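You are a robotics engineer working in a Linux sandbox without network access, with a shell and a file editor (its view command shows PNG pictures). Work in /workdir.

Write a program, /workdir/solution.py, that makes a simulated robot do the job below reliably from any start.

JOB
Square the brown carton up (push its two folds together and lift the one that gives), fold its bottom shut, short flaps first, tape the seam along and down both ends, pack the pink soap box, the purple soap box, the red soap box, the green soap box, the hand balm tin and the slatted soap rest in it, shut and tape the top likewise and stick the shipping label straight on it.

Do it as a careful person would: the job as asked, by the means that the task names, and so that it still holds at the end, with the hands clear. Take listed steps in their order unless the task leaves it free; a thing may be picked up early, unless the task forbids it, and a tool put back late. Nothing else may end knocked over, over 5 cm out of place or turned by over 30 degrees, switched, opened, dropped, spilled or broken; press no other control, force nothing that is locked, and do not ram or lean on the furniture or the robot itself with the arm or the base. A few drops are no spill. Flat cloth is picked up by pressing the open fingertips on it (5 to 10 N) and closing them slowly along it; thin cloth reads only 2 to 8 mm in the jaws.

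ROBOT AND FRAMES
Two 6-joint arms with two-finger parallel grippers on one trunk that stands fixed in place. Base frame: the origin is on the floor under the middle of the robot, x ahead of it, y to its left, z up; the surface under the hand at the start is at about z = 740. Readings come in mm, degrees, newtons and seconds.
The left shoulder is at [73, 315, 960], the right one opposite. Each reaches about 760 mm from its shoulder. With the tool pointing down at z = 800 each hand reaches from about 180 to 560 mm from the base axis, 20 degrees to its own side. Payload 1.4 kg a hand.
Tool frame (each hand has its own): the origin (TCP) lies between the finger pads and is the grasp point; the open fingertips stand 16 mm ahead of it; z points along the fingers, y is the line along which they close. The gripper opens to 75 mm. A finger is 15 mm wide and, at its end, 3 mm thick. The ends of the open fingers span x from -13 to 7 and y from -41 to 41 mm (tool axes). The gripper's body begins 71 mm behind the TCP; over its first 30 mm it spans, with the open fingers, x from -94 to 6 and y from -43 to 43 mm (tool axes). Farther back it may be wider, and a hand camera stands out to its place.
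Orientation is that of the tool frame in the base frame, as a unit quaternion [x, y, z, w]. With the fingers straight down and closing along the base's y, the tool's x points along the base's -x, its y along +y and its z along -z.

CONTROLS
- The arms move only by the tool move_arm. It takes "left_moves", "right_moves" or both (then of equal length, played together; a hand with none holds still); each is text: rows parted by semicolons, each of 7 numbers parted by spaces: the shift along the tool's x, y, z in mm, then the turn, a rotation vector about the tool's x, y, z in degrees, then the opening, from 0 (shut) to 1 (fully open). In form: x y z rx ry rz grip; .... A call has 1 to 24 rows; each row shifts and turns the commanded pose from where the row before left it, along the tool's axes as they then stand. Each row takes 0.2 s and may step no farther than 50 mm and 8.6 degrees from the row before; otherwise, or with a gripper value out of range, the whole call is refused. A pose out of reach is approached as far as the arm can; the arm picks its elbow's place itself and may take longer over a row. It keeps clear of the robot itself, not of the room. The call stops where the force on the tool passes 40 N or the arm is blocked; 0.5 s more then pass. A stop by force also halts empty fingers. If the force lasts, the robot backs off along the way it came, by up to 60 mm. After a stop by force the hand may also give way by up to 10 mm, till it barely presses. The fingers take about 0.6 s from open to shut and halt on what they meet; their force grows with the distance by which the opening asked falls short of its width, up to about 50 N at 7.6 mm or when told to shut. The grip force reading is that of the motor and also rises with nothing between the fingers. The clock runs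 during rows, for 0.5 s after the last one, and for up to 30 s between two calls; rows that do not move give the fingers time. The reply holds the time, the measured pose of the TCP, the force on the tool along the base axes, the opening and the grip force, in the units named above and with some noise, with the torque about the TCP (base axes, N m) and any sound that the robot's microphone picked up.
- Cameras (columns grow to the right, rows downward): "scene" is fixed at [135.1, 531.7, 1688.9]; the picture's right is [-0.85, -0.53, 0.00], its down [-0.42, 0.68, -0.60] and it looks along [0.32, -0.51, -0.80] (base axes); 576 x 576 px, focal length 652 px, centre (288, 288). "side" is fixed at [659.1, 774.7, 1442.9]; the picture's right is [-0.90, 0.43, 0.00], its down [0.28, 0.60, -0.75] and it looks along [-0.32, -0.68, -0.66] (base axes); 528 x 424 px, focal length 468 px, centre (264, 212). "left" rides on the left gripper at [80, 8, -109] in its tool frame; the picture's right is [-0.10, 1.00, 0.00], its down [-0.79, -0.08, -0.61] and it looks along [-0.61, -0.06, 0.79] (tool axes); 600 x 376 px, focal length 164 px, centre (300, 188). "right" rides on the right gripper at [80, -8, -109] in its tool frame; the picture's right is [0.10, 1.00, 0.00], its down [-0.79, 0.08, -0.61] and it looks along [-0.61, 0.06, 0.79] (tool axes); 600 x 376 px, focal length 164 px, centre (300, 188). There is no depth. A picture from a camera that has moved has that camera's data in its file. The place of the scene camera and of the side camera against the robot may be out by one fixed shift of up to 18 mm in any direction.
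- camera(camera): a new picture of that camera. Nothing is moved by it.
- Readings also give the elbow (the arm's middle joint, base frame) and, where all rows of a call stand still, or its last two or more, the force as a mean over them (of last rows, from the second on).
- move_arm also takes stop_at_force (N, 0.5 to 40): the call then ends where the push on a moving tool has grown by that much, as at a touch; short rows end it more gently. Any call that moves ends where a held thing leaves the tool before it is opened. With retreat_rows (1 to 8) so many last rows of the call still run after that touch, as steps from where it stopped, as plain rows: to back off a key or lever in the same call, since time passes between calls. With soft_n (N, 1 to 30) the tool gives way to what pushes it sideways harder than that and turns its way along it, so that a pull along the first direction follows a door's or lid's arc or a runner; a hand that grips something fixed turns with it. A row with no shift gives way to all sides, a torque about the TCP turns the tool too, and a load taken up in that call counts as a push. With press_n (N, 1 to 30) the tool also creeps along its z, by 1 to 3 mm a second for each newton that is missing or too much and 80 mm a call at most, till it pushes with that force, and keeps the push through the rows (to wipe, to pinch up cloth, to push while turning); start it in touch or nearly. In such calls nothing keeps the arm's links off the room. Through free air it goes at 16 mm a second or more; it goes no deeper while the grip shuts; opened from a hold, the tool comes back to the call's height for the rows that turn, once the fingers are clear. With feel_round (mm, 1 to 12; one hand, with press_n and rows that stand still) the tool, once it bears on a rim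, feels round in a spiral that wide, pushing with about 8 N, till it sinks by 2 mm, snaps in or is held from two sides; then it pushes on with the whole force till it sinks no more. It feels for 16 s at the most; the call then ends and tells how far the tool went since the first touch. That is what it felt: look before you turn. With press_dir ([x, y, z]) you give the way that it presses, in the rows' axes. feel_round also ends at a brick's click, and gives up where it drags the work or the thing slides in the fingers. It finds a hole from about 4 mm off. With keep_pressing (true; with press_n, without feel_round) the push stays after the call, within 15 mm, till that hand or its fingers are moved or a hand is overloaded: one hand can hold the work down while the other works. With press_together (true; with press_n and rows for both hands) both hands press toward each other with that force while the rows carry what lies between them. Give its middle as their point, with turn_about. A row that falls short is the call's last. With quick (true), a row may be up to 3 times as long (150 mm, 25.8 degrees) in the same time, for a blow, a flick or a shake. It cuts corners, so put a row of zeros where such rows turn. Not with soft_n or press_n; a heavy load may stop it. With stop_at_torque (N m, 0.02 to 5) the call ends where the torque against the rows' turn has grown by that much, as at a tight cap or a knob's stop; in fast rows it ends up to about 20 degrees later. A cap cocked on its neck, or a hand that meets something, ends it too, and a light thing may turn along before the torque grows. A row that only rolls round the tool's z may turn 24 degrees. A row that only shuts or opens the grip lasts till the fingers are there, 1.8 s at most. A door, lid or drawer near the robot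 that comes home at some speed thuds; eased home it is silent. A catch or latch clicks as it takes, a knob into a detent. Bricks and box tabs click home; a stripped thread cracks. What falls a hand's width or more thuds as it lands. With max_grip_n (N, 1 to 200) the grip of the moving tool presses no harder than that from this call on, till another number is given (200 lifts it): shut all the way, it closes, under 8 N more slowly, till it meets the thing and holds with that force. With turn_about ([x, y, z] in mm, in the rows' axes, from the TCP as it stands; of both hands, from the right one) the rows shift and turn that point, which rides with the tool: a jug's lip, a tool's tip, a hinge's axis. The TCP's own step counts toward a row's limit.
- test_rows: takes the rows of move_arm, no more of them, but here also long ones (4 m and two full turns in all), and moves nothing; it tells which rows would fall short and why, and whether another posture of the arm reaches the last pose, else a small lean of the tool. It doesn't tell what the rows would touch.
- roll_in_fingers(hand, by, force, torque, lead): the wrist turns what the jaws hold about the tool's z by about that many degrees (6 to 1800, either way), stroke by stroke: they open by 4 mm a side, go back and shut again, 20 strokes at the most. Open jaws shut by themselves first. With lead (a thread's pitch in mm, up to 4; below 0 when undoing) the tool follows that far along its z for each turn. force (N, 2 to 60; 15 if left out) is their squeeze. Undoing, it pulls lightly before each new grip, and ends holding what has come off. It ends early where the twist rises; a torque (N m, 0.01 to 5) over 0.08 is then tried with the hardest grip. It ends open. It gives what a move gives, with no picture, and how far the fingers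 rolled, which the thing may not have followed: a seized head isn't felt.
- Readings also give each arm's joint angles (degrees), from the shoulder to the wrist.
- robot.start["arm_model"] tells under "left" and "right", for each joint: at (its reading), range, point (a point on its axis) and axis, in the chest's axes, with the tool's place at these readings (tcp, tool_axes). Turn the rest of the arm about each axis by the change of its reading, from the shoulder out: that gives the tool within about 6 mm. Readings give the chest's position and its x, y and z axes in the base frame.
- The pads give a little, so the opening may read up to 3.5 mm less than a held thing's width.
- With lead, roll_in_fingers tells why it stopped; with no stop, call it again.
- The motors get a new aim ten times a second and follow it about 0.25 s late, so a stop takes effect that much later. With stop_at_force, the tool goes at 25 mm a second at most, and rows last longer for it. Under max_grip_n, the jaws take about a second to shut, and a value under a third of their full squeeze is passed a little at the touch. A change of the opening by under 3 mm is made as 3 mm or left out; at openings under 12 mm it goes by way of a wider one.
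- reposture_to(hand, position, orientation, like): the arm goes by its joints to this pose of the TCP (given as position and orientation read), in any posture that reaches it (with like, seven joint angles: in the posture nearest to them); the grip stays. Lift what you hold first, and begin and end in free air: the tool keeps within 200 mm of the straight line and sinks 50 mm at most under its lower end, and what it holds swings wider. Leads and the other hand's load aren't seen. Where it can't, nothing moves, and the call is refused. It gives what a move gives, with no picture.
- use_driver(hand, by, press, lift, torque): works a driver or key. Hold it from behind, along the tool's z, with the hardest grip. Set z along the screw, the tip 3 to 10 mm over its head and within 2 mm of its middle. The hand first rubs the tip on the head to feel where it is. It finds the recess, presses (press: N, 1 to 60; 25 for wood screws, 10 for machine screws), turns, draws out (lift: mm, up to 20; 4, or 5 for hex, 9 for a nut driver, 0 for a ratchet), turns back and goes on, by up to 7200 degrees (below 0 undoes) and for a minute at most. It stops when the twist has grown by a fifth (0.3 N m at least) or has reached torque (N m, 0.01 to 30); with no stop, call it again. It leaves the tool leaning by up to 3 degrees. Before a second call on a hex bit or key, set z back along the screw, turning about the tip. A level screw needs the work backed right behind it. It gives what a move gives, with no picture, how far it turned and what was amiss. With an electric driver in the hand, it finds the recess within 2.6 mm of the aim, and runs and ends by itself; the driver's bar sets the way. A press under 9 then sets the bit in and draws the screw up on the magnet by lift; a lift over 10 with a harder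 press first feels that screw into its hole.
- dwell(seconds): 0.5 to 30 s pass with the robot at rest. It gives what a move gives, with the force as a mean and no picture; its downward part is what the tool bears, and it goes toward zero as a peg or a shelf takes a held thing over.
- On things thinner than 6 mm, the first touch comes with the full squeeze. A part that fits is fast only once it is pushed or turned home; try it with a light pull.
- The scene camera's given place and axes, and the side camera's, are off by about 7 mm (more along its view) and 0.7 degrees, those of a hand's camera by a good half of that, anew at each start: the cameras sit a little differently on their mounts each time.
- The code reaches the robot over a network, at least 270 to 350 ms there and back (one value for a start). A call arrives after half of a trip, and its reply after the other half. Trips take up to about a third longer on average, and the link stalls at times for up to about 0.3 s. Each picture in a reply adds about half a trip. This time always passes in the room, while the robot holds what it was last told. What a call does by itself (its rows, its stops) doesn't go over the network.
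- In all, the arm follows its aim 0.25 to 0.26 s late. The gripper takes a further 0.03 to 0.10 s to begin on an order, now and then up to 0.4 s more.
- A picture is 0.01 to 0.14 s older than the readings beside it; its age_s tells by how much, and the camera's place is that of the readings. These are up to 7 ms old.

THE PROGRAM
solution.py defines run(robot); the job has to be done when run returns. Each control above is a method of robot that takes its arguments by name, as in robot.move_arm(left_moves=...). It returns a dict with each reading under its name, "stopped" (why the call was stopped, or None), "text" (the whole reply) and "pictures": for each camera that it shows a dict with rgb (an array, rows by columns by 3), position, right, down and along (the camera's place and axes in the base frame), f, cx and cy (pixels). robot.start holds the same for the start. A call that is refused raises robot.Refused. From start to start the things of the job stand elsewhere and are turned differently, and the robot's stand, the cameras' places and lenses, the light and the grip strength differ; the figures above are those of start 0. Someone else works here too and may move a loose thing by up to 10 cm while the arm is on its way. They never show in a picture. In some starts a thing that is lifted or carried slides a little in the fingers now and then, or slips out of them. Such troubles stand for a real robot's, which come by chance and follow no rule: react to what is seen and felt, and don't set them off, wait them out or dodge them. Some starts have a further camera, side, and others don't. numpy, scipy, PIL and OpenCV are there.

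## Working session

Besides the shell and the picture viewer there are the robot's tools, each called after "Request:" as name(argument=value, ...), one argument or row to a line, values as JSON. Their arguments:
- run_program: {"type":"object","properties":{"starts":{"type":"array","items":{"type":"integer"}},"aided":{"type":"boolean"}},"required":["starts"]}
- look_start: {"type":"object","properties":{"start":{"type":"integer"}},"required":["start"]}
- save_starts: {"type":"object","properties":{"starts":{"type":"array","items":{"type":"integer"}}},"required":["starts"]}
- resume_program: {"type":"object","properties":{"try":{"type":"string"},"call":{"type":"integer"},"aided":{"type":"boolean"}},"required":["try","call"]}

Start 0 reads:
time_s: 0.0
left_position: [204.4, 514.8, 967.4]
left_orientation: [-0.001, 1.0, 0.004, -0.001]
left_ft_force: [-0.2, 0.5, 0.3]
left_torque: [0.01, 0.01, -0.01]
left_gripper_width: 75.0
left_gripper_force: 0.1
left_joint angles: [-48.5, 2.8, 0.0, 104.6, 72.3, 90.4, -48.4]
left_elbow: [81.9, 325.0, 1223.9]
right_position: [271.4, -30.3, 967.8]
right_orientation: [-0.002, 1.0, -0.003, 0.0]
right_ft_force: [1.1, 0.5, -0.1]
right_torque: [-0.07, -0.01, -0.02]
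right_gripper_width: 75.0
right_gripper_force: 0.0
right_joint angles: [46.7, 22.4, 0.0, 80.4, 77.4, 90.3, 46.5]
right_elbow: [143.0, -211.9, 1204.0]
chest position: [0.0, -0.1, 960.0]
chest axes: [[1.0, 0.0, 0.0], [0.0, 1.0, 0.0], [0.0, 0.0, 1.0]]
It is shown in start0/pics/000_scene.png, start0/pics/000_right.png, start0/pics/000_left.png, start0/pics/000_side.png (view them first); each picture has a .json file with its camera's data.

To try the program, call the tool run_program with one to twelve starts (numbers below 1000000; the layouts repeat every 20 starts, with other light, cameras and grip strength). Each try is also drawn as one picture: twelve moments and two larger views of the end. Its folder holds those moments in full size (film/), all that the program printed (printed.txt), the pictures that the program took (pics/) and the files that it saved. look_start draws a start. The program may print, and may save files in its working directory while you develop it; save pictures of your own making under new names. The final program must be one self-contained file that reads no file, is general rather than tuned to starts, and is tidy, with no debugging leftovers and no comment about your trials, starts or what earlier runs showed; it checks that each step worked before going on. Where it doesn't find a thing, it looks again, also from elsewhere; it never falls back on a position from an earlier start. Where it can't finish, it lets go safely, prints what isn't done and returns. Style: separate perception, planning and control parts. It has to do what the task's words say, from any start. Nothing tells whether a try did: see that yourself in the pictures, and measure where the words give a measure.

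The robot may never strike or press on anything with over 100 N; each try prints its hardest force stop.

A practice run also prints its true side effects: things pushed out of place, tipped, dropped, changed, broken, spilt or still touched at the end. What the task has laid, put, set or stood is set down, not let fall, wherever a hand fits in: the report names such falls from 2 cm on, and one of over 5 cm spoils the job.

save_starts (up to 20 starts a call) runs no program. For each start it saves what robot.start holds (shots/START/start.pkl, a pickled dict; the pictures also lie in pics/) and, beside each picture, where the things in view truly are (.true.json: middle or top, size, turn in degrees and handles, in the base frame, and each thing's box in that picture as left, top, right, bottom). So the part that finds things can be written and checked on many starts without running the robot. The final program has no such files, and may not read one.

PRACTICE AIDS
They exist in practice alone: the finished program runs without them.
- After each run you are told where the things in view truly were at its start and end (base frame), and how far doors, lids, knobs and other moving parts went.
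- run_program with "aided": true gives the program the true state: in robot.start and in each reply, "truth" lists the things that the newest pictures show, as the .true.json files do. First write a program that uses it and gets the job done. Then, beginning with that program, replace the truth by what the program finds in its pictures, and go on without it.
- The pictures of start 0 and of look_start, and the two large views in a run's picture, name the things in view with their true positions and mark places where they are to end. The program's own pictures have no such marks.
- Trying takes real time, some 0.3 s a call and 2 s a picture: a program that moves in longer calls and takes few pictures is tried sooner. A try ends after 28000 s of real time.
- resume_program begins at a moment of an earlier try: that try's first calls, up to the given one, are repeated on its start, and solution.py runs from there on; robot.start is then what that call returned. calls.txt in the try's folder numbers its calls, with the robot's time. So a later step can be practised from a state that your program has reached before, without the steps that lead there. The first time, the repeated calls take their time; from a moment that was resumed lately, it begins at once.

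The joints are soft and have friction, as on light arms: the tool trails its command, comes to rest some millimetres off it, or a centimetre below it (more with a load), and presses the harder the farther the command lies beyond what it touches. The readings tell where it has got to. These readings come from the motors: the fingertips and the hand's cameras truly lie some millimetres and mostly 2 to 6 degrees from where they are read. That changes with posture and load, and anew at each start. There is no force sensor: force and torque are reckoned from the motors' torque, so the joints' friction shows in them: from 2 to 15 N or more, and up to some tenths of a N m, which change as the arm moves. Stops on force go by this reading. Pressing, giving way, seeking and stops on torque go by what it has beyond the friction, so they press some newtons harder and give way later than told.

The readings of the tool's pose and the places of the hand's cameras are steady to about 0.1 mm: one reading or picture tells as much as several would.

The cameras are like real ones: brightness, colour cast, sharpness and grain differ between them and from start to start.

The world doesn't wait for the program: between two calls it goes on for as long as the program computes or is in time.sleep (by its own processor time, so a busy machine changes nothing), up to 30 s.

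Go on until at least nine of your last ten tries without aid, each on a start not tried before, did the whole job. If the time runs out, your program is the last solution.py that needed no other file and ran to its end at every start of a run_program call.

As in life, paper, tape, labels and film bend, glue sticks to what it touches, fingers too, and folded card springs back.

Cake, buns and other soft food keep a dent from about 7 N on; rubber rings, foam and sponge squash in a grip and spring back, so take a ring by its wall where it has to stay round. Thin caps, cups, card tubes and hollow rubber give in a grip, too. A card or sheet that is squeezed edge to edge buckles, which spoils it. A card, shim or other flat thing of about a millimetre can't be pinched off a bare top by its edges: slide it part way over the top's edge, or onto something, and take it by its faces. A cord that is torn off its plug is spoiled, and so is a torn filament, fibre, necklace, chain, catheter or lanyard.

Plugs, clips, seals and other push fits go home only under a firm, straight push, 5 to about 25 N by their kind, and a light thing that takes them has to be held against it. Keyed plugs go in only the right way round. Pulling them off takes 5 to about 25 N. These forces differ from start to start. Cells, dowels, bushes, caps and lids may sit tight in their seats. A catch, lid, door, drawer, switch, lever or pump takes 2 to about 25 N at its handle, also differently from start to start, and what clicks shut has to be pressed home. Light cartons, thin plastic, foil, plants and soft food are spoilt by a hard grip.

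```bash
cd /workdir; ls -laR . | head -50; nproc; free -g; python3 -V; pip list 2>/dev/null
```

```text
.:
total 16
drwxr-xr-x  4 agent agent 4096 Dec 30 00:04 .
drwxr-xr-x 22 root  root  4096 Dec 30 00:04 ..
drwxr-xr-x  2 agent agent 4096 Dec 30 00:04 pics
drwxr-xr-x  3 agent agent 4096 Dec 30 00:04 start0

./pics:
total 8
drwxr-xr-x 2 agent agent 4096 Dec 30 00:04 .
drwxr-xr-x 4 agent agent 4096 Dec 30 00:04 ..

./start0:
total 12
drwxr-xr-x 3 agent agent 4096 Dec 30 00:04 .
drwxr-xr-x 4 agent agent 4096 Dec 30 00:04 ..
drwxr-xr-x 2 agent agent 4096 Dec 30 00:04 pics

./start0/pics:
total 1520
drwxr-xr-x 2 agent agent   4096 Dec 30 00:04 .
drwxr-xr-x 3 agent agent   4096 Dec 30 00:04 ..
-rw-r--r-- 1 agent agent    196 Jan  1  1970 000_left.json
-rw-r--r-- 1 agent agent 318979 Jan  1  1970 000_left.png
-rw-r--r-- 1 agent agent    196 Jan  1  1970 000_right.json
-rw-r--r-- 1 agent agent 356751 Jan  1  1970 000_right.png
-rw-r--r-- 1 agent agent    196 Jan  1  1970 000_scene.json
-rw-r--r-- 1 agent agent 499077 Jan  1  1970 000_scene.png
-rw-r--r-- 1 agent agent    195 Jan  1  1970 000_side.json
-rw-r--r-- 1 agent agent 350729 Jan  1  1970 000_side.png
2
               total        used        free      shared  buff/cache   available
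Mem:               3           0           3           0           0           3
Swap:              0           0           0
Python 3.13.15
```

View /workdir/start0/pics/000_scene.png

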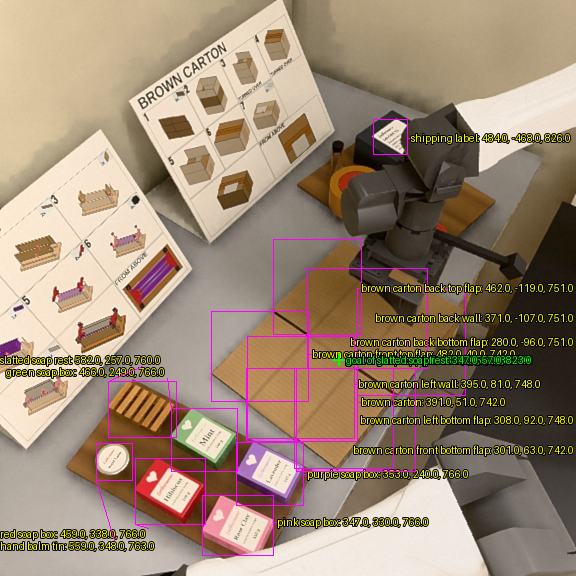

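View /workdir/start0/pics/000_side.png

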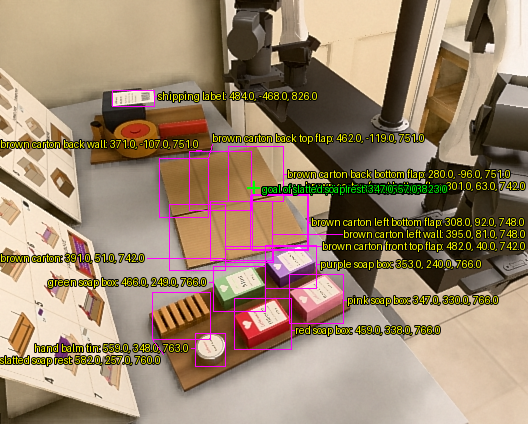

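View /workdir/start0/pics/000_left.png

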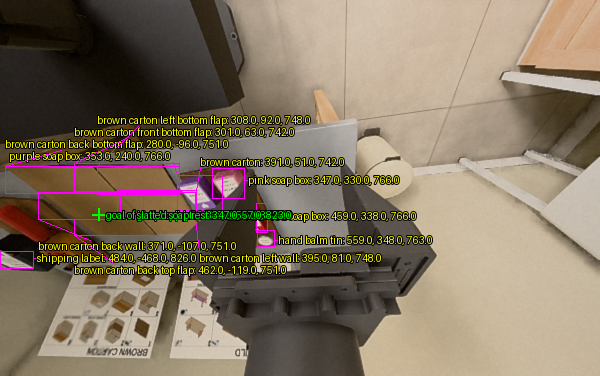

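View /workdir/start0/pics/000_right.png

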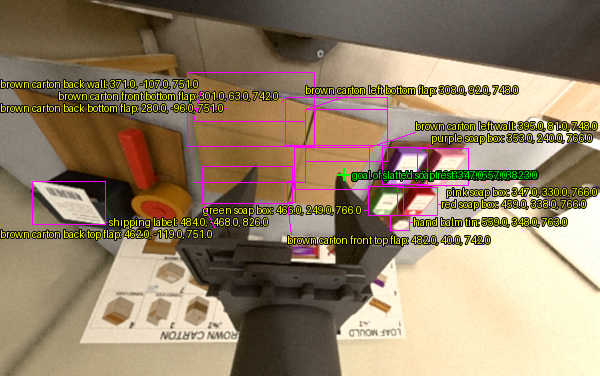

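Request:
save_starts(
  starts=[0,1,2,3,4,5,6,7,8,9,10,11,12,13,14,15,16,17,18,19],
)

```text
shots/0: start.pkl, pics/000_scene.true.json, pics/000_right.true.json, pics/000_left.true.json, pics/000_side.true.json
shots/1: start.pkl, pics/000_scene.true.json, pics/000_right.true.json, pics/000_left.true.json, pics/000_side.true.json
shots/2: start.pkl, pics/000_scene.true.json, pics/000_right.true.json, pics/000_left.true.json, pics/000_side.true.json
shots/3: start.pkl, pics/000_scene.true.json, pics/000_right.true.json, pics/000_left.true.json, pics/000_side.true.json
shots/4: start.pkl, pics/000_scene.true.json, pics/000_right.true.json, pics/000_left.true.json, pics/000_side.true.json
shots/5: start.pkl, pics/000_scene.true.json, pics/000_right.true.json, pics/000_left.true.json, pics/000_side.true.json
shots/6: start.pkl, pics/000_scene.true.json, pics/000_right.true.json, pics/000_left.true.json, pics/000_side.true.json
shots/7: start.pkl, pics/000_scene.true.json, pics/000_right.true.json, pics/000_left.true.json, pics/000_side.true.json
shots/8: start.pkl, pics/000_scene.true.json, pics/000_right.true.json, pics/000_left.true.json, pics/000_side.true.json
shots/9: start.pkl, pics/000_scene.true.json, pics/000_right.true.json, pics/000_left.true.json, pics/000_side.true.json
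shots/10: start.pkl, pics/000_scene.true.json, pics/000_right.true.json, pics/000_left.true.json, pics/000_side.true.json
shots/11: start.pkl, pics/000_scene.true.json, pics/000_right.true.json, pics/000_left.true.json, pics/000_side.true.json
shots/12: start.pkl, pics/000_scene.true.json, pics/000_right.true.json, pics/000_left.true.json, pics/000_side.true.json
shots/13: start.pkl, pics/000_scene.true.json, pics/000_right.true.json, pics/000_left.true.json, pics/000_side.true.json
shots/14: start.pkl, pics/000_scene.true.json, pics/000_right.true.json, pics/000_left.true.json, pics/000_side.true.json
shots/15: start.pkl, pics/000_scene.true.json, pics/000_right.true.json, pics/000_left.true.json, pics/000_side.true.json
shots/16: start.pkl, pics/000_scene.true.json, pics/000_right.true.json, pics/000_left.true.json, pics/000_side.true.json
shots/17: start.pkl, pics/000_scene.true.json, pics/000_right.true.json, pics/000_left.true.json, pics/000_side.true.json
shots/18: start.pkl, pics/000_scene.true.json, pics/000_right.true.json, pics/000_left.true.json, pics/000_side.true.json
shots/19: start.pkl, pics/000_scene.true.json, pics/000_right.true.json, pics/000_left.true.json, pics/000_side.true.json
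```

```bash
cd /workdir; cat start0/pics/*.json; python3 -c "
import numpy, scipy, PIL, cv2
print(numpy.__version__, scipy.__version__, PIL.__version__, cv2.__version__)
try:
    import matplotlib; print(matplotlib.__version__)
except Exception as e: print(e)
"; df -h .
```

```text
{"position": [125.6, 522.6, 1077.4], "right": [0.0954, 0.9954, 0.0078], "down": [0.7876, -0.0804, 0.611], "along": [0.6088, -0.0522, -0.7916], "f": 164.0, "cx": 300.0, "cy": 188.0, "age_s": 0.094}{"position": [191.0, -36.1, 1076.6], "right": [-0.1004, 0.9949, -0.0081], "down": [0.7861, 0.0842, 0.6123], "along": [0.6099, 0.055, -0.7906], "f": 164.0, "cx": 300.0, "cy": 188.0, "age_s": 0.085}{"position": [135.1, 531.7, 1688.9], "right": [-0.8496, -0.5275, 0.0], "down": [-0.4209, 0.6779, -0.6028], "along": [0.318, -0.5121, -0.7979], "f": 652.3, "cx": 288.0, "cy": 288.0, "age_s": 0.086}{"position": [659.1, 774.7, 1442.9], "right": [-0.9047, 0.426, 0.0], "down": [0.2805, 0.5958, -0.7526], "along": [-0.3206, -0.6809, -0.6585], "f": 467.7, "cx": 264.0, "cy": 212.0, "age_s": 0.074}2.3.5 1.16.1 12.3.0 4.12.0
No module named 'matplotlib'
Filesystem      Size  Used Avail Use% Mounted on
/dev/vda        252G  1.4G   80G   2% /
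```

```bash
cd /workdir; ls shots/0 shots/0/pics; cat shots/0/pics/000_scene.true.json; python3 -c "
import pickle
s=pickle.load(open('shots/0/start.pkl','rb'))
for k,v in s.items():
    if k=='pictures':
        for c,p in v.items(): print(c,{kk:(vv if kk!='rgb' else vv.shape) for kk,vv in p.items()})
    else: print(k,':',v)
"
```

```text
shots/0:
pics
start.pkl

shots/0/pics:
000_left.json
000_left.png
000_left.true.json
000_right.json
000_right.png
000_right.true.json
000_scene.json
000_scene.png
000_scene.true.json
000_side.json
000_side.png
000_side.true.json
{"time_s": 0.0, "things": [{"name": "brown carton", "centre": [391.0, 51.0, 742.0], "size": [220.0, 101.0, 4.0], "yaw": -97.0, "tilt": 0, "foot_top_z": [740.0, 743.0], "box": [246, 368, 357, 441]}, {"name": "pink soap box", "centre": [347.0, 330.0, 766.0], "size": [54.0, 82.0, 31.0], "yaw": -83.0, "tilt": 0, "foot_top_z": [751.0, 782.0], "box": [202, 495, 273, 555]}, {"name": "brown carton inside", "top": [347.0, 57.0, 823.0], "size": [208.0, 148.0], "yaw": -97.0}, {"name": "purple soap box", "centre": [353.0, 240.0, 766.0], "size": [54.0, 82.0, 31.0], "yaw": -85.0, "tilt": 0, "foot_top_z": [751.0, 782.0], "box": [236, 442, 303, 505]}, {"name": "red soap box", "centre": [459.0, 338.0, 766.0], "size": [54.0, 82.0, 31.0], "yaw": -87.0, "tilt": 0, "foot_top_z": [751.0, 782.0], "box": [135, 458, 205, 524]}, {"name": "green soap box", "centre": [466.0, 249.0, 766.0], "size": [54.0, 82.0, 31.0], "yaw": -89.0, "tilt": 0, "foot_top_z": [751.0, 782.0], "box": [171, 408, 237, 471]}, {"name": "hand balm tin", "centre": [559.0, 348.0, 763.0], "size": [49.0, 49.0, 24.0], "yaw": -86.0, "tilt": 0, "foot_top_z": [751.0, 775.0], "box": [96, 443, 132, 480]}, {"name": "slatted soap rest", "centre": [582.0, 257.0, 760.0], "size":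 [90.0, 52.0, 19.0], "yaw": 4.0, "tilt": 0, "foot_top_z": [751.0, 770.0], "box": [108, 381, 176, 437]}, {"name": "shipping label", "centre": [484.0, -468.0, 826.0], "size": [76.0, 114.0, 0.0], "yaw": -102.0, "tilt": 0, "foot_top_z": [825.0, 827.0], "box": [373, 119, 407, 154]}, {"name": "brown carton back bottom flap", "centre": [280.0, -96.0, 751.0], "handles": [[244.0, -127.0, 751.0]], "moves": "turns", "axis": [-0.13, -0.99, 0.0], "pivot": [321.0, -101.0, 751.0], "now": 0.0, "shut_open": [90.0, 0.0], "box": [357, 288, 465, 395]}, {"name": "brown carton front bottom flap", "centre": [301.0, 63.0, 742.0], "handles": [[273.0, 102.0, 742.0]], "moves": "turns", "axis": [0.13, 0.99, 0.0], "pivot": [341.0, 58.0, 742.0], "now": 0.0, "shut_open": [90.0, 0.0], "box": [296, 368, 415, 471]}, {"name": "brown carton left bottom flap", "centre": [308.0, 92.0, 748.0], "handles": [[273.0, 71.0, 749.0]], "moves": "turns", "axis": [-0.13, -0.99, 0.03], "pivot": [349.0, 87.0, 748.0], "now": 0.0, "shut_open": [90.0, 0.0], "box": [294, 368, 393, 468]}, {"name": "brown carton back wall", "centre": [371.0, -107.0, 751.0], "moves": "turns", "axis": [-0.99, 0.13, 0.0], "pivot": [357.0, -216.0, 749.0], "now": 178.0, "shut_open": [90.0, 0.0], "box": [307, 268, 427, 368]}, {"name": "brown carton left wall", "centre": [395.0, 81.0, 748.0], "moves": "turns", "axis": [-0.99, 0.13, 0.0], "pivot": [385.0, 2.0, 749.0], "now": 2.0, "shut_open": [90.0, 0.0], "box": [247, 336, 354, 438]}, {"name": "brown carton back top flap", "centre": [462.0, -119.0, 751.0], "handles": [[494.0, -123.0, 751.0]], "moves": "turns", "axis": [0.13, 0.99, 0.0], "pivot": [421.0, -114.0, 751.0], "now": 0.0, "shut_open": [90.0, 0.0], "box": [273, 239, 361, 334]}, {"name": "brown carton front top flap", "centre": [482.0, 40.0, 742.0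], "handles": [[514.0, 36.0, 742.0]], "moves": "turns", "axis": [-0.13, -0.99, 0.0], "pivot": [441.0, 45.0, 742.0], "now": 0.0, "shut_open": [90.0, 0.0], "box": [211, 311, 308, 401]}]}stopped : None
text : time_s: 0.0
left_position: [204.4, 514.8, 967.4]
left_orientation: [-0.001, 1.0, 0.004, -0.001]
left_ft_force: [-0.2, 0.5, 0.3]
left_torque: [0.01, 0.01, -0.01]
left_gripper_width: 75.0
left_gripper_force: 0.1
left_joint angles: [-48.5, 2.8, 0.0, 104.6, 72.3, 90.4, -48.4]
left_elbow: [81.9, 325.0, 1223.9]
right_position: [271.4, -30.3, 967.8]
right_orientation: [-0.002, 1.0, -0.003, 0.0]
right_ft_force: [1.1, 0.5, -0.1]
right_torque: [-0.07, -0.01, -0.02]
right_gripper_width: 75.0
right_gripper_force: 0.0
right_joint angles: [46.7, 22.4, 0.0, 80.4, 77.4, 90.3, 46.5]
right_elbow: [143.0, -211.9, 1204.0]
chest position: [0.0, -0.1, 960.0]
chest axes: [[1.0, 0.0, 0.0], [0.0, 1.0, 0.0], [0.0, 0.0, 1.0]]
time_s : 0.0
left_position : [204.4, 514.8, 967.4]
left_orientation : [-0.001, 1.0, 0.004, -0.001]
left_ft_force : [-0.2, 0.5, 0.3]
left_torque : [0.01, 0.01, -0.01]
left_gripper_width : 75.0
left_gripper_force : 0.1
left_joint angles : [-48.5, 2.8, 0.0, 104.6, 72.3, 90.4, -48.4]
left_elbow : [81.9, 325.0, 1223.9]
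right_position : [271.4, -30.3, 967.8]
right_orientation : [-0.002, 1.0, -0.003, 0.0]
right_ft_force : [1.1, 0.5, -0.1]
right_torque : [-0.07, -0.01, -0.02]
right_gripper_width : 75.0
right_gripper_force : 0.0
right_joint angles : [46.7, 22.4, 0.0, 80.4, 77.4, 90.3, 46.5]
right_elbow : [143.0, -211.9, 1204.0]
chest position : [0.0, -0.1, 960.0]
chest axes : [[1.0, 0.0, 0.0], [0.0, 1.0, 0.0], [0.0, 0.0, 1.0]]
scene {'position': array([ 135.1,  531.7, 1688.9]), 'right': array([-0.8496, -0.5275,  0.    ]), 'down': array([-0.4209,  0.6779, -0.6028]), 'along': array([ 0.318 , -0.5121, -0.7979]), 'f': 652.3, 'cx': 288.0, 'cy': 288.0, 'age_s': 0.086, 'rgb': (576, 576, 3)}
right {'position': array([ 191. ,  -36.1, 1076.6]), 'right': array([-0.1004,  0.9949, -0.0081]), 'down': array([0.7861, 0.0842, 0.6123]), 'along': array([ 0.6099,  0.055 , -0.7906]), 'f': 164.0, 'cx': 300.0, 'cy': 188.0, 'age_s': 0.085, 'rgb': (376, 600, 3)}
left {'position': array([ 125.6,  522.6, 1077.4]), 'right': array([0.0954, 0.9954, 0.0078]), 'down': array([ 0.7876, -0.0804,  0.611 ]), 'along': array([ 0.6088, -0.0522, -0.7916]), 'f': 164.0, 'cx': 300.0, 'cy': 188.0, 'age_s': 0.094, 'rgb': (376, 600, 3)}
side {'position': array([ 659.1,  774.7, 1442.9]), 'right': array([-0.9047,  0.426 ,  0.    ]), 'down': array([ 0.2805,  0.5958, -0.7526]), 'along': array([-0.3206, -0.6809, -0.6585]), 'f': 467.7, 'cx': 264.0, 'cy': 212.0, 'age_s': 0.074, 'rgb': (424, 528, 3)}
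arm_model : {'left': {'at': [-48.53, 2.8, 0.0, 104.59, 72.3, 90.4, -48.39], 'range': [[-148.0, 173.0], [-88.0, 118.0], [0.0, 0.0], [2.0, 175.0], [-88.0, 88.0], [2.0, 178.0], [-118.0, 118.0]], 'point': [[60.0, 300.0, -40.9], [73.3, 315.0, 0.0], [73.3, 315.0, 0.0], [81.8, 324.6, 263.7], [248.5, 513.3, 247.7], [274.9, 543.2, 173.9], [248.7, 513.9, 138.4]], 'axis': [[0.0, 0.0, -1.0], [-0.7492, 0.6623, 0.0], [0.0, 0.0, 0.0], [-0.7492, 0.6623, 0.0], [-0.7492, 0.6623, 0.0], [0.6623, 0.7492, 0.0054], [0.0016, -0.0087, 1.0]], 'slides': [False, False, False, False, False, False, False], 'tcp': [204.5, 514.9, 7.5], 'tool_axes': [[-1.0, -0.0025, 0.0016], [-0.0024, 1.0, 0.0087], [-0.0016, 0.0087, -1.0]]}, 'right': {'at': [46.73, 22.44, 0.0, 80.44, 77.43, 90.27, 46.54], 'range': [[-148.0, 173.0], [-88.0, 118.0], [0.0, 0.0], [2.0, 175.0], [-88.0, 88.0], [2.0, 178.0], [-118.0, 118.0]], 'point': [[60.0, -300.0, -40.9], [73.7, -285.4, 0.0], [73.7, -285.4, 0.0], [142.8, -212.0, 244.0], [315.7, -28.4, 247.9], [342.5, 0.0, 173.6], [315.4, -29.0, 138.6]], 'axis': [[0.0, 0.0, 1.0], [-0.7281, 0.6855, 0.0], [0.0, 0.0, 0.0], [-0.7281, 0.6855, 0.0], [-0.7281, 0.6855, 0.0], [-0.6855, -0.7281, 0.0055], [-0.0003, -0.0073, -1.0]], 'slides': [False, False, False, False, False, False, False], 'tcp': [271.4, -30.1, 7.6], 'tool_axes': [[-1.0, -0.0033, 0.0003], [-0.0033, 1.0, -0.0073], [-0.0003, -0.0073, -1.0]]}}
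```

```bash
cd /workdir; mkdir -p tmp; cat > tools.py <<'EOF'
import pickle, json, numpy as np, cv2
from PIL import Image
def load(n): return pickle.load(open(f'/workdir/shots/{n}/start.pkl','rb'))
def truth(n):
    d={}
    import glob
    for f in glob.glob(f'/workdir/shots/{n}/pics/*.true.json'):
        for t in json.load(open(f))['things']: d[t['name']]=t
    return d
def crop(img,box,s,out=None):
    if isinstance(img,str): img=np.array(Image.open(img).convert('RGB'))
    c=img[box[1]:box[3],box[0]:box[2]]
    c=cv2.resize(c,None,fx=s,fy=s,interpolation=cv2.INTER_CUBIC)
    if out: Image.fromarray(c).save(out)
    return c
def grid(imgs,cols,out=None):
    h=max(i.shape[0] for i in imgs); w=max(i.shape[1] for i in imgs)
    rows=(len(imgs)+cols-1)//cols
    G=np.zeros((rows*h,cols*w,3),np.uint8)
    for k,i in enumerate(imgs):
        G[(k//cols)*h:(k//cols)*h+i.shape[0],(k%cols)*w:(k%cols)*w+i.shape[1]]=i
    if out: Image.fromarray(G).save(out)
    return G
EOF
python3 -c "
from tools import *
s=load(0)
crop(s['pictures']['scene']['rgb'],(120,0,350,250),5,'tmp/a.png')
ims=[]
for n in range(20):
    s=load(n); t=truth(n)
    print(n,list(s['pictures']), s['left_position'], s['right_position'], s['chest position'], s['pictures']['scene']['position'], s['pictures']['scene']['f'])
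    for k in ['brown carton','brown carton inside','shipping label','pink soap box','purple soap box','red soap box','green soap box','hand balm tin','slatted soap rest']:
        if k in t: print('    ',k,t[k].get('centre',t[k].get('top')),t[k]['size'],t[k]['yaw'])
    print('    ',[k for k in t if 'carton' not in k][7:])
    ims.append(s['pictures']['scene']['rgb'])
grid(ims[:6],3,'tmp/g0.png');grid(ims[6:12],3,'tmp/g1.png');grid(ims[12:],4,'tmp/g2.png')
"
```

```text
0 ['scene', 'right', 'left', 'side'] [204.4, 514.8, 967.4] [271.4, -30.3, 967.8] [0.0, -0.1, 960.0] [ 135.1  531.7 1688.9] 652.3
     brown carton [391.0, 51.0, 742.0] [220.0, 101.0, 4.0] -97.0
     brown carton inside [347.0, 57.0, 823.0] [208.0, 148.0] -97.0
     shipping label [484.0, -468.0, 826.0] [76.0, 114.0, 0.0] -102.0
     pink soap box [347.0, 330.0, 766.0] [54.0, 82.0, 31.0] -83.0
     purple soap box [353.0, 240.0, 766.0] [54.0, 82.0, 31.0] -85.0
     red soap box [459.0, 338.0, 766.0] [54.0, 82.0, 31.0] -87.0
     green soap box [466.0, 249.0, 766.0] [54.0, 82.0, 31.0] -89.0
     hand balm tin [559.0, 348.0, 763.0] [49.0, 49.0, 24.0] -86.0
     slatted soap rest [582.0, 257.0, 760.0] [90.0, 52.0, 19.0] 4.0
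     []
1 ['scene', 'right', 'left', 'side'] [322.7, 227.0, 967.4] [269.4, -42.8, 1000.4] [0.1, -0.0, 960.0] [ 695.8  636.9 1427.6] 512.5
     brown carton [395.0, 35.0, 742.0] [220.0, 101.0, 4.0] -87.0
     brown carton inside [351.0, 33.0, 823.0] [208.0, 148.0] -87.0
     shipping label [536.0, -460.0, 826.0] [76.0, 114.0, 0.0] -87.0
     pink soap box [390.0, 321.0, 766.0] [54.0, 82.0, 31.0] -88.0
     purple soap box [389.0, 231.0, 766.0] [54.0, 82.0, 31.0] -90.0
     red soap box [503.0, 320.0, 766.0] [54.0, 82.0, 31.0] -92.0
     green soap box [502.0, 230.0, 766.0] [54.0, 82.0, 31.0] -94.0
     hand balm tin [603.0, 321.0, 763.0] [49.0, 49.0, 24.0] -91.0
     slatted soap rest [618.0, 229.0, 760.0] [90.0, 52.0, 19.0] -1.0
     ['order board']
2 ['scene', 'right', 'left', 'side'] [275.3, 282.3, 1004.0] [271.8, -23.2, 967.9] [0.1, -0.0, 959.9] [ 441.6  853.5 1420. ] 611.5
     brown carton [372.0, 50.0, 742.0] [220.0, 101.0, 4.0] -90.0
     brown carton inside [327.0, 50.0, 823.0] [208.0, 148.0] -90.0
     shipping label [428.0, -465.0, 826.0] [76.0, 114.0, 0.0] -86.0
     pink soap box [360.0, 291.0, 766.0] [54.0, 82.0, 31.0] -28.0
     purple soap box [437.0, 245.0, 766.0] [54.0, 82.0, 31.0] -30.0
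     red soap box [418.0, 388.0, 766.0] [54.0, 82.0, 31.0] -32.0
     green soap box [495.0, 342.0, 766.0] [54.0, 82.0, 31.0] -34.0
     hand balm tin [467.0, 475.0, 763.0] [49.0, 49.0, 24.0] -31.0
     slatted soap rest [555.0, 441.0, 760.0] [90.0, 52.0, 19.0] 59.0
     []
3 ['scene', 'right', 'left', 'side'] [303.6, 254.3, 967.4] [269.4, -46.3, 967.7] [0.0, -0.0, 960.0] [ 662.3 -541.3 1664.1] 524.9
     brown carton inside [344.0, 58.0, 823.0] [208.0, 148.0] -88.0
     shipping label [521.0, -464.0, 826.0] [76.0, 114.0, 0.0] -95.0
     pink soap box [342.0, 325.0, 766.0] [54.0, 82.0, 31.0] -79.0
     purple soap box [355.0, 236.0, 766.0] [54.0, 82.0, 31.0] -81.0
     red soap box [454.0, 340.0, 766.0] [54.0, 82.0, 31.0] -83.0
     green soap box [467.0, 251.0, 766.0] [54.0, 82.0, 31.0] -85.0
     hand balm tin [553.0, 356.0, 763.0] [49.0, 49.0, 24.0] -82.0
     slatted soap rest [581.0, 267.0, 760.0] [90.0, 52.0, 19.0] 8.0
     ['order board']
4 ['scene', 'right', 'left', 'side'] [312.1, 447.1, 999.1] [271.7, 54.9, 967.4] [-0.0, -0.1, 959.9] [ 611.9 1255.2 1574.7] 791.3
     brown carton [372.0, 150.0, 742.0] [220.0, 101.0, 4.0] -90.0
     brown carton inside [327.0, 150.0, 823.0] [208.0, 148.0] -90.0
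     shipping label [450.0, -354.0, 826.0] [76.0, 114.0, 0.0] -90.0
     pink soap box [503.0, 585.0, 766.0] [54.0, 82.0, 31.0] -159.0
     purple soap box [418.0, 558.0, 766.0] [54.0, 82.0, 31.0] -161.0
     red soap box [538.0, 478.0, 766.0] [54.0, 82.0, 31.0] -163.0
     green soap box [452.0, 450.0, 766.0] [54.0, 82.0, 31.0] -165.0
     hand balm tin [570.0, 383.0, 763.0] [49.0, 49.0, 24.0] -162.0
     slatted soap rest [488.0, 340.0, 760.0] [90.0, 52.0, 19.0] -72.0
     []
5 ['scene', 'right', 'left', 'side'] [274.5, 370.2, 1009.3] [273.3, -2.9, 967.6] [0.1, -0.1, 960.1] [  39.2    4.  1472.3] 254.7
     brown carton [372.0, 100.0, 742.0] [220.0, 101.0, 4.0] -90.0
     brown carton inside [327.0, 100.0, 823.0] [208.0, 148.0] -90.0
     shipping label [440.0, -424.0, 826.0] [76.0, 114.0, 0.0] -100.0
     pink soap box [402.0, 293.0, 766.0] [54.0, 82.0, 31.0] 6.0
     purple soap box [492.0, 297.0, 766.0] [54.0, 82.0, 31.0] 4.0
     red soap box [397.0, 406.0, 766.0] [54.0, 82.0, 31.0] 2.0
     green soap box [487.0, 410.0, 766.0] [54.0, 82.0, 31.0] 0.0
     hand balm tin [391.0, 506.0, 763.0] [49.0, 49.0, 24.0] 3.0
     slatted soap rest [482.0, 526.0, 760.0] [90.0, 52.0, 19.0] 93.0
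     []
6 ['scene', 'right', 'left', 'side'] [247.3, 307.9, 967.3] [272.9, -1.6, 967.8] [-0.2, 0.1, 959.9] [ 595.   409.3 1648.1] 551.0
     brown carton [316.0, 65.0, 742.0] [220.0, 101.0, 4.0] -87.0
     brown carton inside [271.0, 63.0, 823.0] [208.0, 148.0] -87.0
     shipping label [429.0, -464.0, 826.0] [76.0, 114.0, 0.0] -72.0
     pink soap box [261.0, 390.0, 766.0] [54.0, 82.0, 31.0] -102.0
     purple soap box [238.0, 303.0, 766.0] [54.0, 82.0, 31.0] -104.0
     red soap box [370.0, 361.0, 766.0] [54.0, 82.0, 31.0] -106.0
     green soap box [347.0, 274.0, 766.0] [54.0, 82.0, 31.0] -108.0
     hand balm tin [467.0, 338.0, 763.0] [49.0, 49.0, 24.0] -105.0
     slatted soap rest [459.0, 245.0, 760.0] [90.0, 52.0, 19.0] -15.0
     ['order board']
7 ['scene', 'right', 'left', 'side'] [316.9, 302.4, 1029.0] [271.5, -30.8, 967.8] [0.1, 0.1, 960.1] [  -2.9 1249.3 1939.7] 791.3
     brown carton [293.0, 27.0, 742.0] [220.0, 101.0, 4.0] -97.0
     brown carton inside [248.0, 32.0, 823.0] [208.0, 148.0] -97.0
     shipping label [429.0, -467.0, 826.0] [76.0, 114.0, 0.0] -79.0
     pink soap box [250.0, 331.0, 766.0] [54.0, 82.0, 31.0] -78.0
     purple soap box [264.0, 242.0, 766.0] [54.0, 82.0, 31.0] -80.0
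     red soap box [362.0, 348.0, 766.0] [54.0, 82.0, 31.0] -82.0
     green soap box [376.0, 260.0, 766.0] [54.0, 82.0, 31.0] -84.0
     hand balm tin [460.0, 366.0, 763.0] [49.0, 49.0, 24.0] -81.0
     slatted soap rest [490.0, 278.0, 760.0] [90.0, 52.0, 19.0] 9.0
     []
8 ['scene', 'right', 'left', 'side'] [231.8, 495.3, 968.1] [271.2, -39.6, 967.7] [0.1, -0.1, 959.9] [ 757.2  613.4 1565.9] 529.1
     brown carton [394.0, -37.0, 742.0] [220.0, 101.0, 4.0] -89.0
     brown carton inside [349.0, -38.0, 823.0] [208.0, 148.0] -89.0
     shipping label [544.0, -510.0, 826.0] [76.0, 114.0, 0.0] -79.0
     pink soap box [335.0, 298.0, 766.0] [54.0, 82.0, 31.0] -84.0
     purple soap box [339.0, 208.0, 766.0] [54.0, 82.0, 31.0] -86.0
     red soap box [448.0, 303.0, 766.0] [54.0, 82.0, 31.0] -88.0
     green soap box [452.0, 213.0, 766.0] [54.0, 82.0, 31.0] -90.0
     hand balm tin [548.0, 309.0, 763.0] [49.0, 49.0, 24.0] -87.0
     slatted soap rest [568.0, 218.0, 760.0] [90.0, 52.0, 19.0] 3.0
     []
9 ['scene', 'right', 'left', 'side'] [288.3, 270.9, 1018.7] [270.7, -35.5, 967.3] [0.0, -0.1, 960.1] [ 700.   653.1 1375.3] 546.4
     brown carton [363.0, 51.0, 742.0] [220.0, 101.0, 4.0] -89.0
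     brown carton inside [318.0, 50.0, 823.0] [208.0, 148.0] -89.0
     shipping label [478.0, -448.0, 826.0] [76.0, 114.0, 0.0] -85.0
     pink soap box [291.0, 333.0, 766.0] [54.0, 82.0, 31.0] -83.0
     purple soap box [298.0, 243.0, 766.0] [54.0, 82.0, 31.0] -85.0
     red soap box [404.0, 341.0, 766.0] [54.0, 82.0, 31.0] -87.0
     green soap box [410.0, 251.0, 766.0] [54.0, 82.0, 31.0] -89.0
     hand balm tin [503.0, 350.0, 763.0] [49.0, 49.0, 24.0] -86.0
     slatted soap rest [526.0, 260.0, 760.0] [90.0, 52.0, 19.0] 4.0
     ['order board']
10 ['scene', 'right', 'left', 'side'] [323.3, 228.1, 967.3] [272.0, -29.1, 968.1] [0.0, -0.0, 959.9] [ 682.   674.8 1344.2] 489.1
     brown carton [406.0, 22.0, 742.0] [220.0, 101.0, 4.0] -90.0
     brown carton inside [361.0, 22.0, 823.0] [208.0, 148.0] -90.0
     shipping label [542.0, -474.0, 826.0] [76.0, 114.0, 0.0] -91.0
     pink soap box [332.0, 313.0, 766.0] [54.0, 82.0, 31.0] -84.0
     purple soap box [337.0, 223.0, 766.0] [54.0, 82.0, 31.0] -86.0
     red soap box [445.0, 320.0, 766.0] [54.0, 82.0, 31.0] -88.0
     green soap box [450.0, 230.0, 766.0] [54.0, 82.0, 31.0] -90.0
     hand balm tin [545.0, 328.0, 763.0] [49.0, 49.0, 24.0] -87.0
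     slatted soap rest [566.0, 237.0, 760.0] [90.0, 52.0, 19.0] 3.0
     ['order board']
11 ['scene', 'right', 'left', 'side'] [184.3, 526.9, 966.7] [273.0, 16.2, 968.0] [0.0, 0.2, 960.1] [ 155.1  628.6 1645.7] 664.7
     brown carton [448.0, 121.0, 742.0] [220.0, 101.0, 4.0] -101.0
     brown carton inside [404.0, 129.0, 823.0] [208.0, 148.0] -101.0
     shipping label [589.0, -420.0, 826.0] [76.0, 114.0, 0.0] -83.0
     pink soap box [396.0, 411.0, 766.0] [54.0, 82.0, 31.0] -92.0
     purple soap box [388.0, 321.0, 766.0] [54.0, 82.0, 31.0] -94.0
     red soap box [508.0, 401.0, 766.0] [54.0, 82.0, 31.0] -96.0
     green soap box [500.0, 311.0, 766.0] [54.0, 82.0, 31.0] -98.0
     hand balm tin [608.0, 394.0, 763.0] [49.0, 49.0, 24.0] -95.0
     slatted soap rest [616.0, 301.0, 760.0] [90.0, 52.0, 19.0] -5.0
     []
12 ['scene', 'right', 'left', 'side'] [189.8, 524.2, 968.1] [273.4, -1.7, 968.0] [-0.1, -0.0, 959.9] [ 112.5  608.5 1655.8] 646.1
     brown carton [400.0, 53.0, 742.0] [220.0, 101.0, 4.0] -87.0
     brown carton inside [355.0, 50.0, 823.0] [208.0, 148.0] -87.0
     shipping label [470.0, -470.0, 826.0] [76.0, 114.0, 0.0] -93.0
     pink soap box [391.0, 263.0, 766.0] [54.0, 82.0, 31.0] -11.0
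     purple soap box [478.0, 241.0, 766.0] [54.0, 82.0, 31.0] -13.0
     red soap box [418.0, 372.0, 766.0] [54.0, 82.0, 31.0] -15.0
     green soap box [506.0, 351.0, 766.0] [54.0, 82.0, 31.0] -17.0
     hand balm tin [441.0, 470.0, 763.0] [49.0, 49.0, 24.0] -14.0
     slatted soap rest [534.0, 463.0, 760.0] [90.0, 52.0, 19.0] 76.0
     []
13 ['scene', 'right', 'left', 'side'] [274.3, 282.3, 967.7] [272.9, -23.2, 991.9] [-0.0, -0.1, 960.0] [ 641.2  513.4 1611.9] 476.9
     brown carton [399.0, 60.0, 742.0] [220.0, 101.0, 4.0] -95.0
     brown carton inside [355.0, 64.0, 823.0] [208.0, 148.0] -95.0
     shipping label [509.0, -478.0, 826.0] [76.0, 114.0, 0.0] -80.0
     pink soap box [349.0, 326.0, 766.0] [54.0, 82.0, 31.0] -78.0
     purple soap box [362.0, 237.0, 766.0] [54.0, 82.0, 31.0] -80.0
     red soap box [461.0, 343.0, 766.0] [54.0, 82.0, 31.0] -82.0
     green soap box [474.0, 254.0, 766.0] [54.0, 82.0, 31.0] -84.0
     hand balm tin [559.0, 360.0, 763.0] [49.0, 49.0, 24.0] -81.0
     slatted soap rest [589.0, 271.0, 760.0] [90.0, 52.0, 19.0] 9.0
     ['order board']
14 ['scene', 'right', 'left', 'side'] [309.6, 342.3, 967.6] [273.1, -0.5, 968.1] [0.0, 0.1, 959.9] [ 651.9  587.2 1576.7] 405.9
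     brown carton [303.0, 6.0, 742.0] [220.0, 101.0, 4.0] -93.0
     brown carton inside [258.0, 8.0, 823.0] [208.0, 148.0] -93.0
     shipping label [373.0, -521.0, 826.0] [76.0, 114.0, 0.0] -101.0
     pink soap box [346.0, 417.0, 766.0] [54.0, 82.0, 31.0] -175.0
     purple soap box [256.0, 414.0, 766.0] [54.0, 82.0, 31.0] -177.0
     red soap box [349.0, 304.0, 766.0] [54.0, 82.0, 31.0] -179.0
     green soap box [259.0, 301.0, 766.0] [54.0, 82.0, 31.0] 179.0
     hand balm tin [354.0, 204.0, 763.0] [49.0, 49.0, 24.0] -178.0
     slatted soap rest [262.0, 186.0, 760.0] [90.0, 52.0, 19.0] -88.0
     ['order board']
15 ['scene', 'right', 'left', 'side'] [193.3, 521.5, 967.0] [273.3, -2.3, 967.9] [-0.0, -0.1, 960.0] [ 556.8 1125.2 1663.8] 791.3
     brown carton [405.0, 62.0, 742.0] [220.0, 101.0, 4.0] -89.0
     brown carton inside [360.0, 62.0, 823.0] [208.0, 148.0] -89.0
     shipping label [489.0, -464.0, 826.0] [76.0, 114.0, 0.0] -101.0
     pink soap box [498.0, 246.0, 766.0] [54.0, 82.0, 31.0] 12.0
     purple soap box [587.0, 260.0, 766.0] [54.0, 82.0, 31.0] 10.0
     red soap box [480.0, 358.0, 766.0] [54.0, 82.0, 31.0] 8.0
     green soap box [569.0, 372.0, 766.0] [54.0, 82.0, 31.0] 6.0
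     hand balm tin [463.0, 457.0, 763.0] [49.0, 49.0, 24.0] 9.0
     slatted soap rest [551.0, 486.0, 760.0] [90.0, 52.0, 19.0] 99.0
     []
16 ['scene', 'right', 'left', 'side'] [317.8, 233.9, 967.8] [269.0, -44.2, 967.9] [-0.1, 0.0, 960.0] [ 641.3  666.5 1420.6] 667.5
     brown carton [315.0, 25.0, 742.0] [220.0, 101.0, 4.0] -93.0
     brown carton inside [271.0, 27.0, 823.0] [208.0, 148.0] -93.0
     shipping label [374.0, -492.0, 826.0] [76.0, 114.0, 0.0] -97.0
     pink soap box [281.0, 357.0, 766.0] [54.0, 82.0, 31.0] -102.0
     purple soap box [258.0, 270.0, 766.0] [54.0, 82.0, 31.0] -104.0
     red soap box [390.0, 328.0, 766.0] [54.0, 82.0, 31.0] -106.0
     green soap box [367.0, 241.0, 766.0] [54.0, 82.0, 31.0] -108.0
     hand balm tin [487.0, 304.0, 763.0] [49.0, 49.0, 24.0] -105.0
     slatted soap rest [478.0, 211.0, 760.0] [90.0, 52.0, 19.0] -15.0
     ['order board']
17 ['scene', 'right', 'left', 'side'] [290.4, 326.3, 965.9] [273.3, 3.9, 968.2] [0.0, -0.1, 960.0] [  19.    -7.1 1455.8] 265.8
     brown carton [288.0, 27.0, 742.0] [220.0, 101.0, 4.0] -96.0
     brown carton inside [244.0, 32.0, 823.0] [208.0, 148.0] -96.0
     shipping label [399.0, -460.0, 826.0] [76.0, 114.0, 0.0] -100.0
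     pink soap box [263.0, 332.0, 766.0] [54.0, 82.0, 31.0] -85.0
     purple soap box [266.0, 242.0, 766.0] [54.0, 82.0, 31.0] -87.0
     red soap box [375.0, 336.0, 766.0] [54.0, 82.0, 31.0] -89.0
     green soap box [379.0, 246.0, 766.0] [54.0, 82.0, 31.0] -91.0
     hand balm tin [475.0, 343.0, 763.0] [49.0, 49.0, 24.0] -88.0
     slatted soap rest [495.0, 251.0, 760.0] [90.0, 52.0, 19.0] 2.0
     ['order board']
18 ['scene', 'right', 'left', 'side'] [206.7, 514.9, 967.2] [273.1, -3.4, 968.1] [-0.1, -0.1, 960.0] [ 510.9  794.2 1454.2] 687.9
     brown carton [391.0, 17.0, 742.0] [220.0, 101.0, 4.0] -89.0
     brown carton inside [346.0, 16.0, 823.0] [208.0, 148.0] -89.0
     shipping label [503.0, -480.0, 826.0] [76.0, 114.0, 0.0] -82.0
     pink soap box [394.0, 388.0, 766.0] [54.0, 82.0, 31.0] -93.0
     purple soap box [384.0, 299.0, 766.0] [54.0, 82.0, 31.0] -95.0
     red soap box [506.0, 375.0, 766.0] [54.0, 82.0, 31.0] -97.0
     green soap box [496.0, 286.0, 766.0] [54.0, 82.0, 31.0] -99.0
     hand balm tin [606.0, 366.0, 763.0] [49.0, 49.0, 24.0] -96.0
     slatted soap rest [611.0, 273.0, 760.0] [90.0, 52.0, 19.0] -6.0
     []
19 ['scene', 'right', 'left', 'side'] [214.5, 508.3, 967.5] [265.6, -66.8, 967.5] [-0.0, -0.2, 960.1] [ 533.4 1039.6 1711. ] 791.3
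     brown carton [389.0, 21.0, 742.0] [220.0, 101.0, 4.0] -82.0
     brown carton inside [345.0, 14.0, 823.0] [208.0, 148.0] -82.0
     shipping label [496.0, -463.0, 826.0] [76.0, 114.0, 0.0] -95.0
     pink soap box [371.0, 317.0, 766.0] [54.0, 82.0, 31.0] -79.0
     purple soap box [383.0, 228.0, 766.0] [54.0, 82.0, 31.0] -81.0
     red soap box [483.0, 332.0, 766.0] [54.0, 82.0, 31.0] -83.0
     green soap box [495.0, 243.0, 766.0] [54.0, 82.0, 31.0] -85.0
     hand balm tin [582.0, 347.0, 763.0] [49.0, 49.0, 24.0] -82.0
     slatted soap rest [610.0, 258.0, 760.0] [90.0, 52.0, 19.0] 8.0
     []
```

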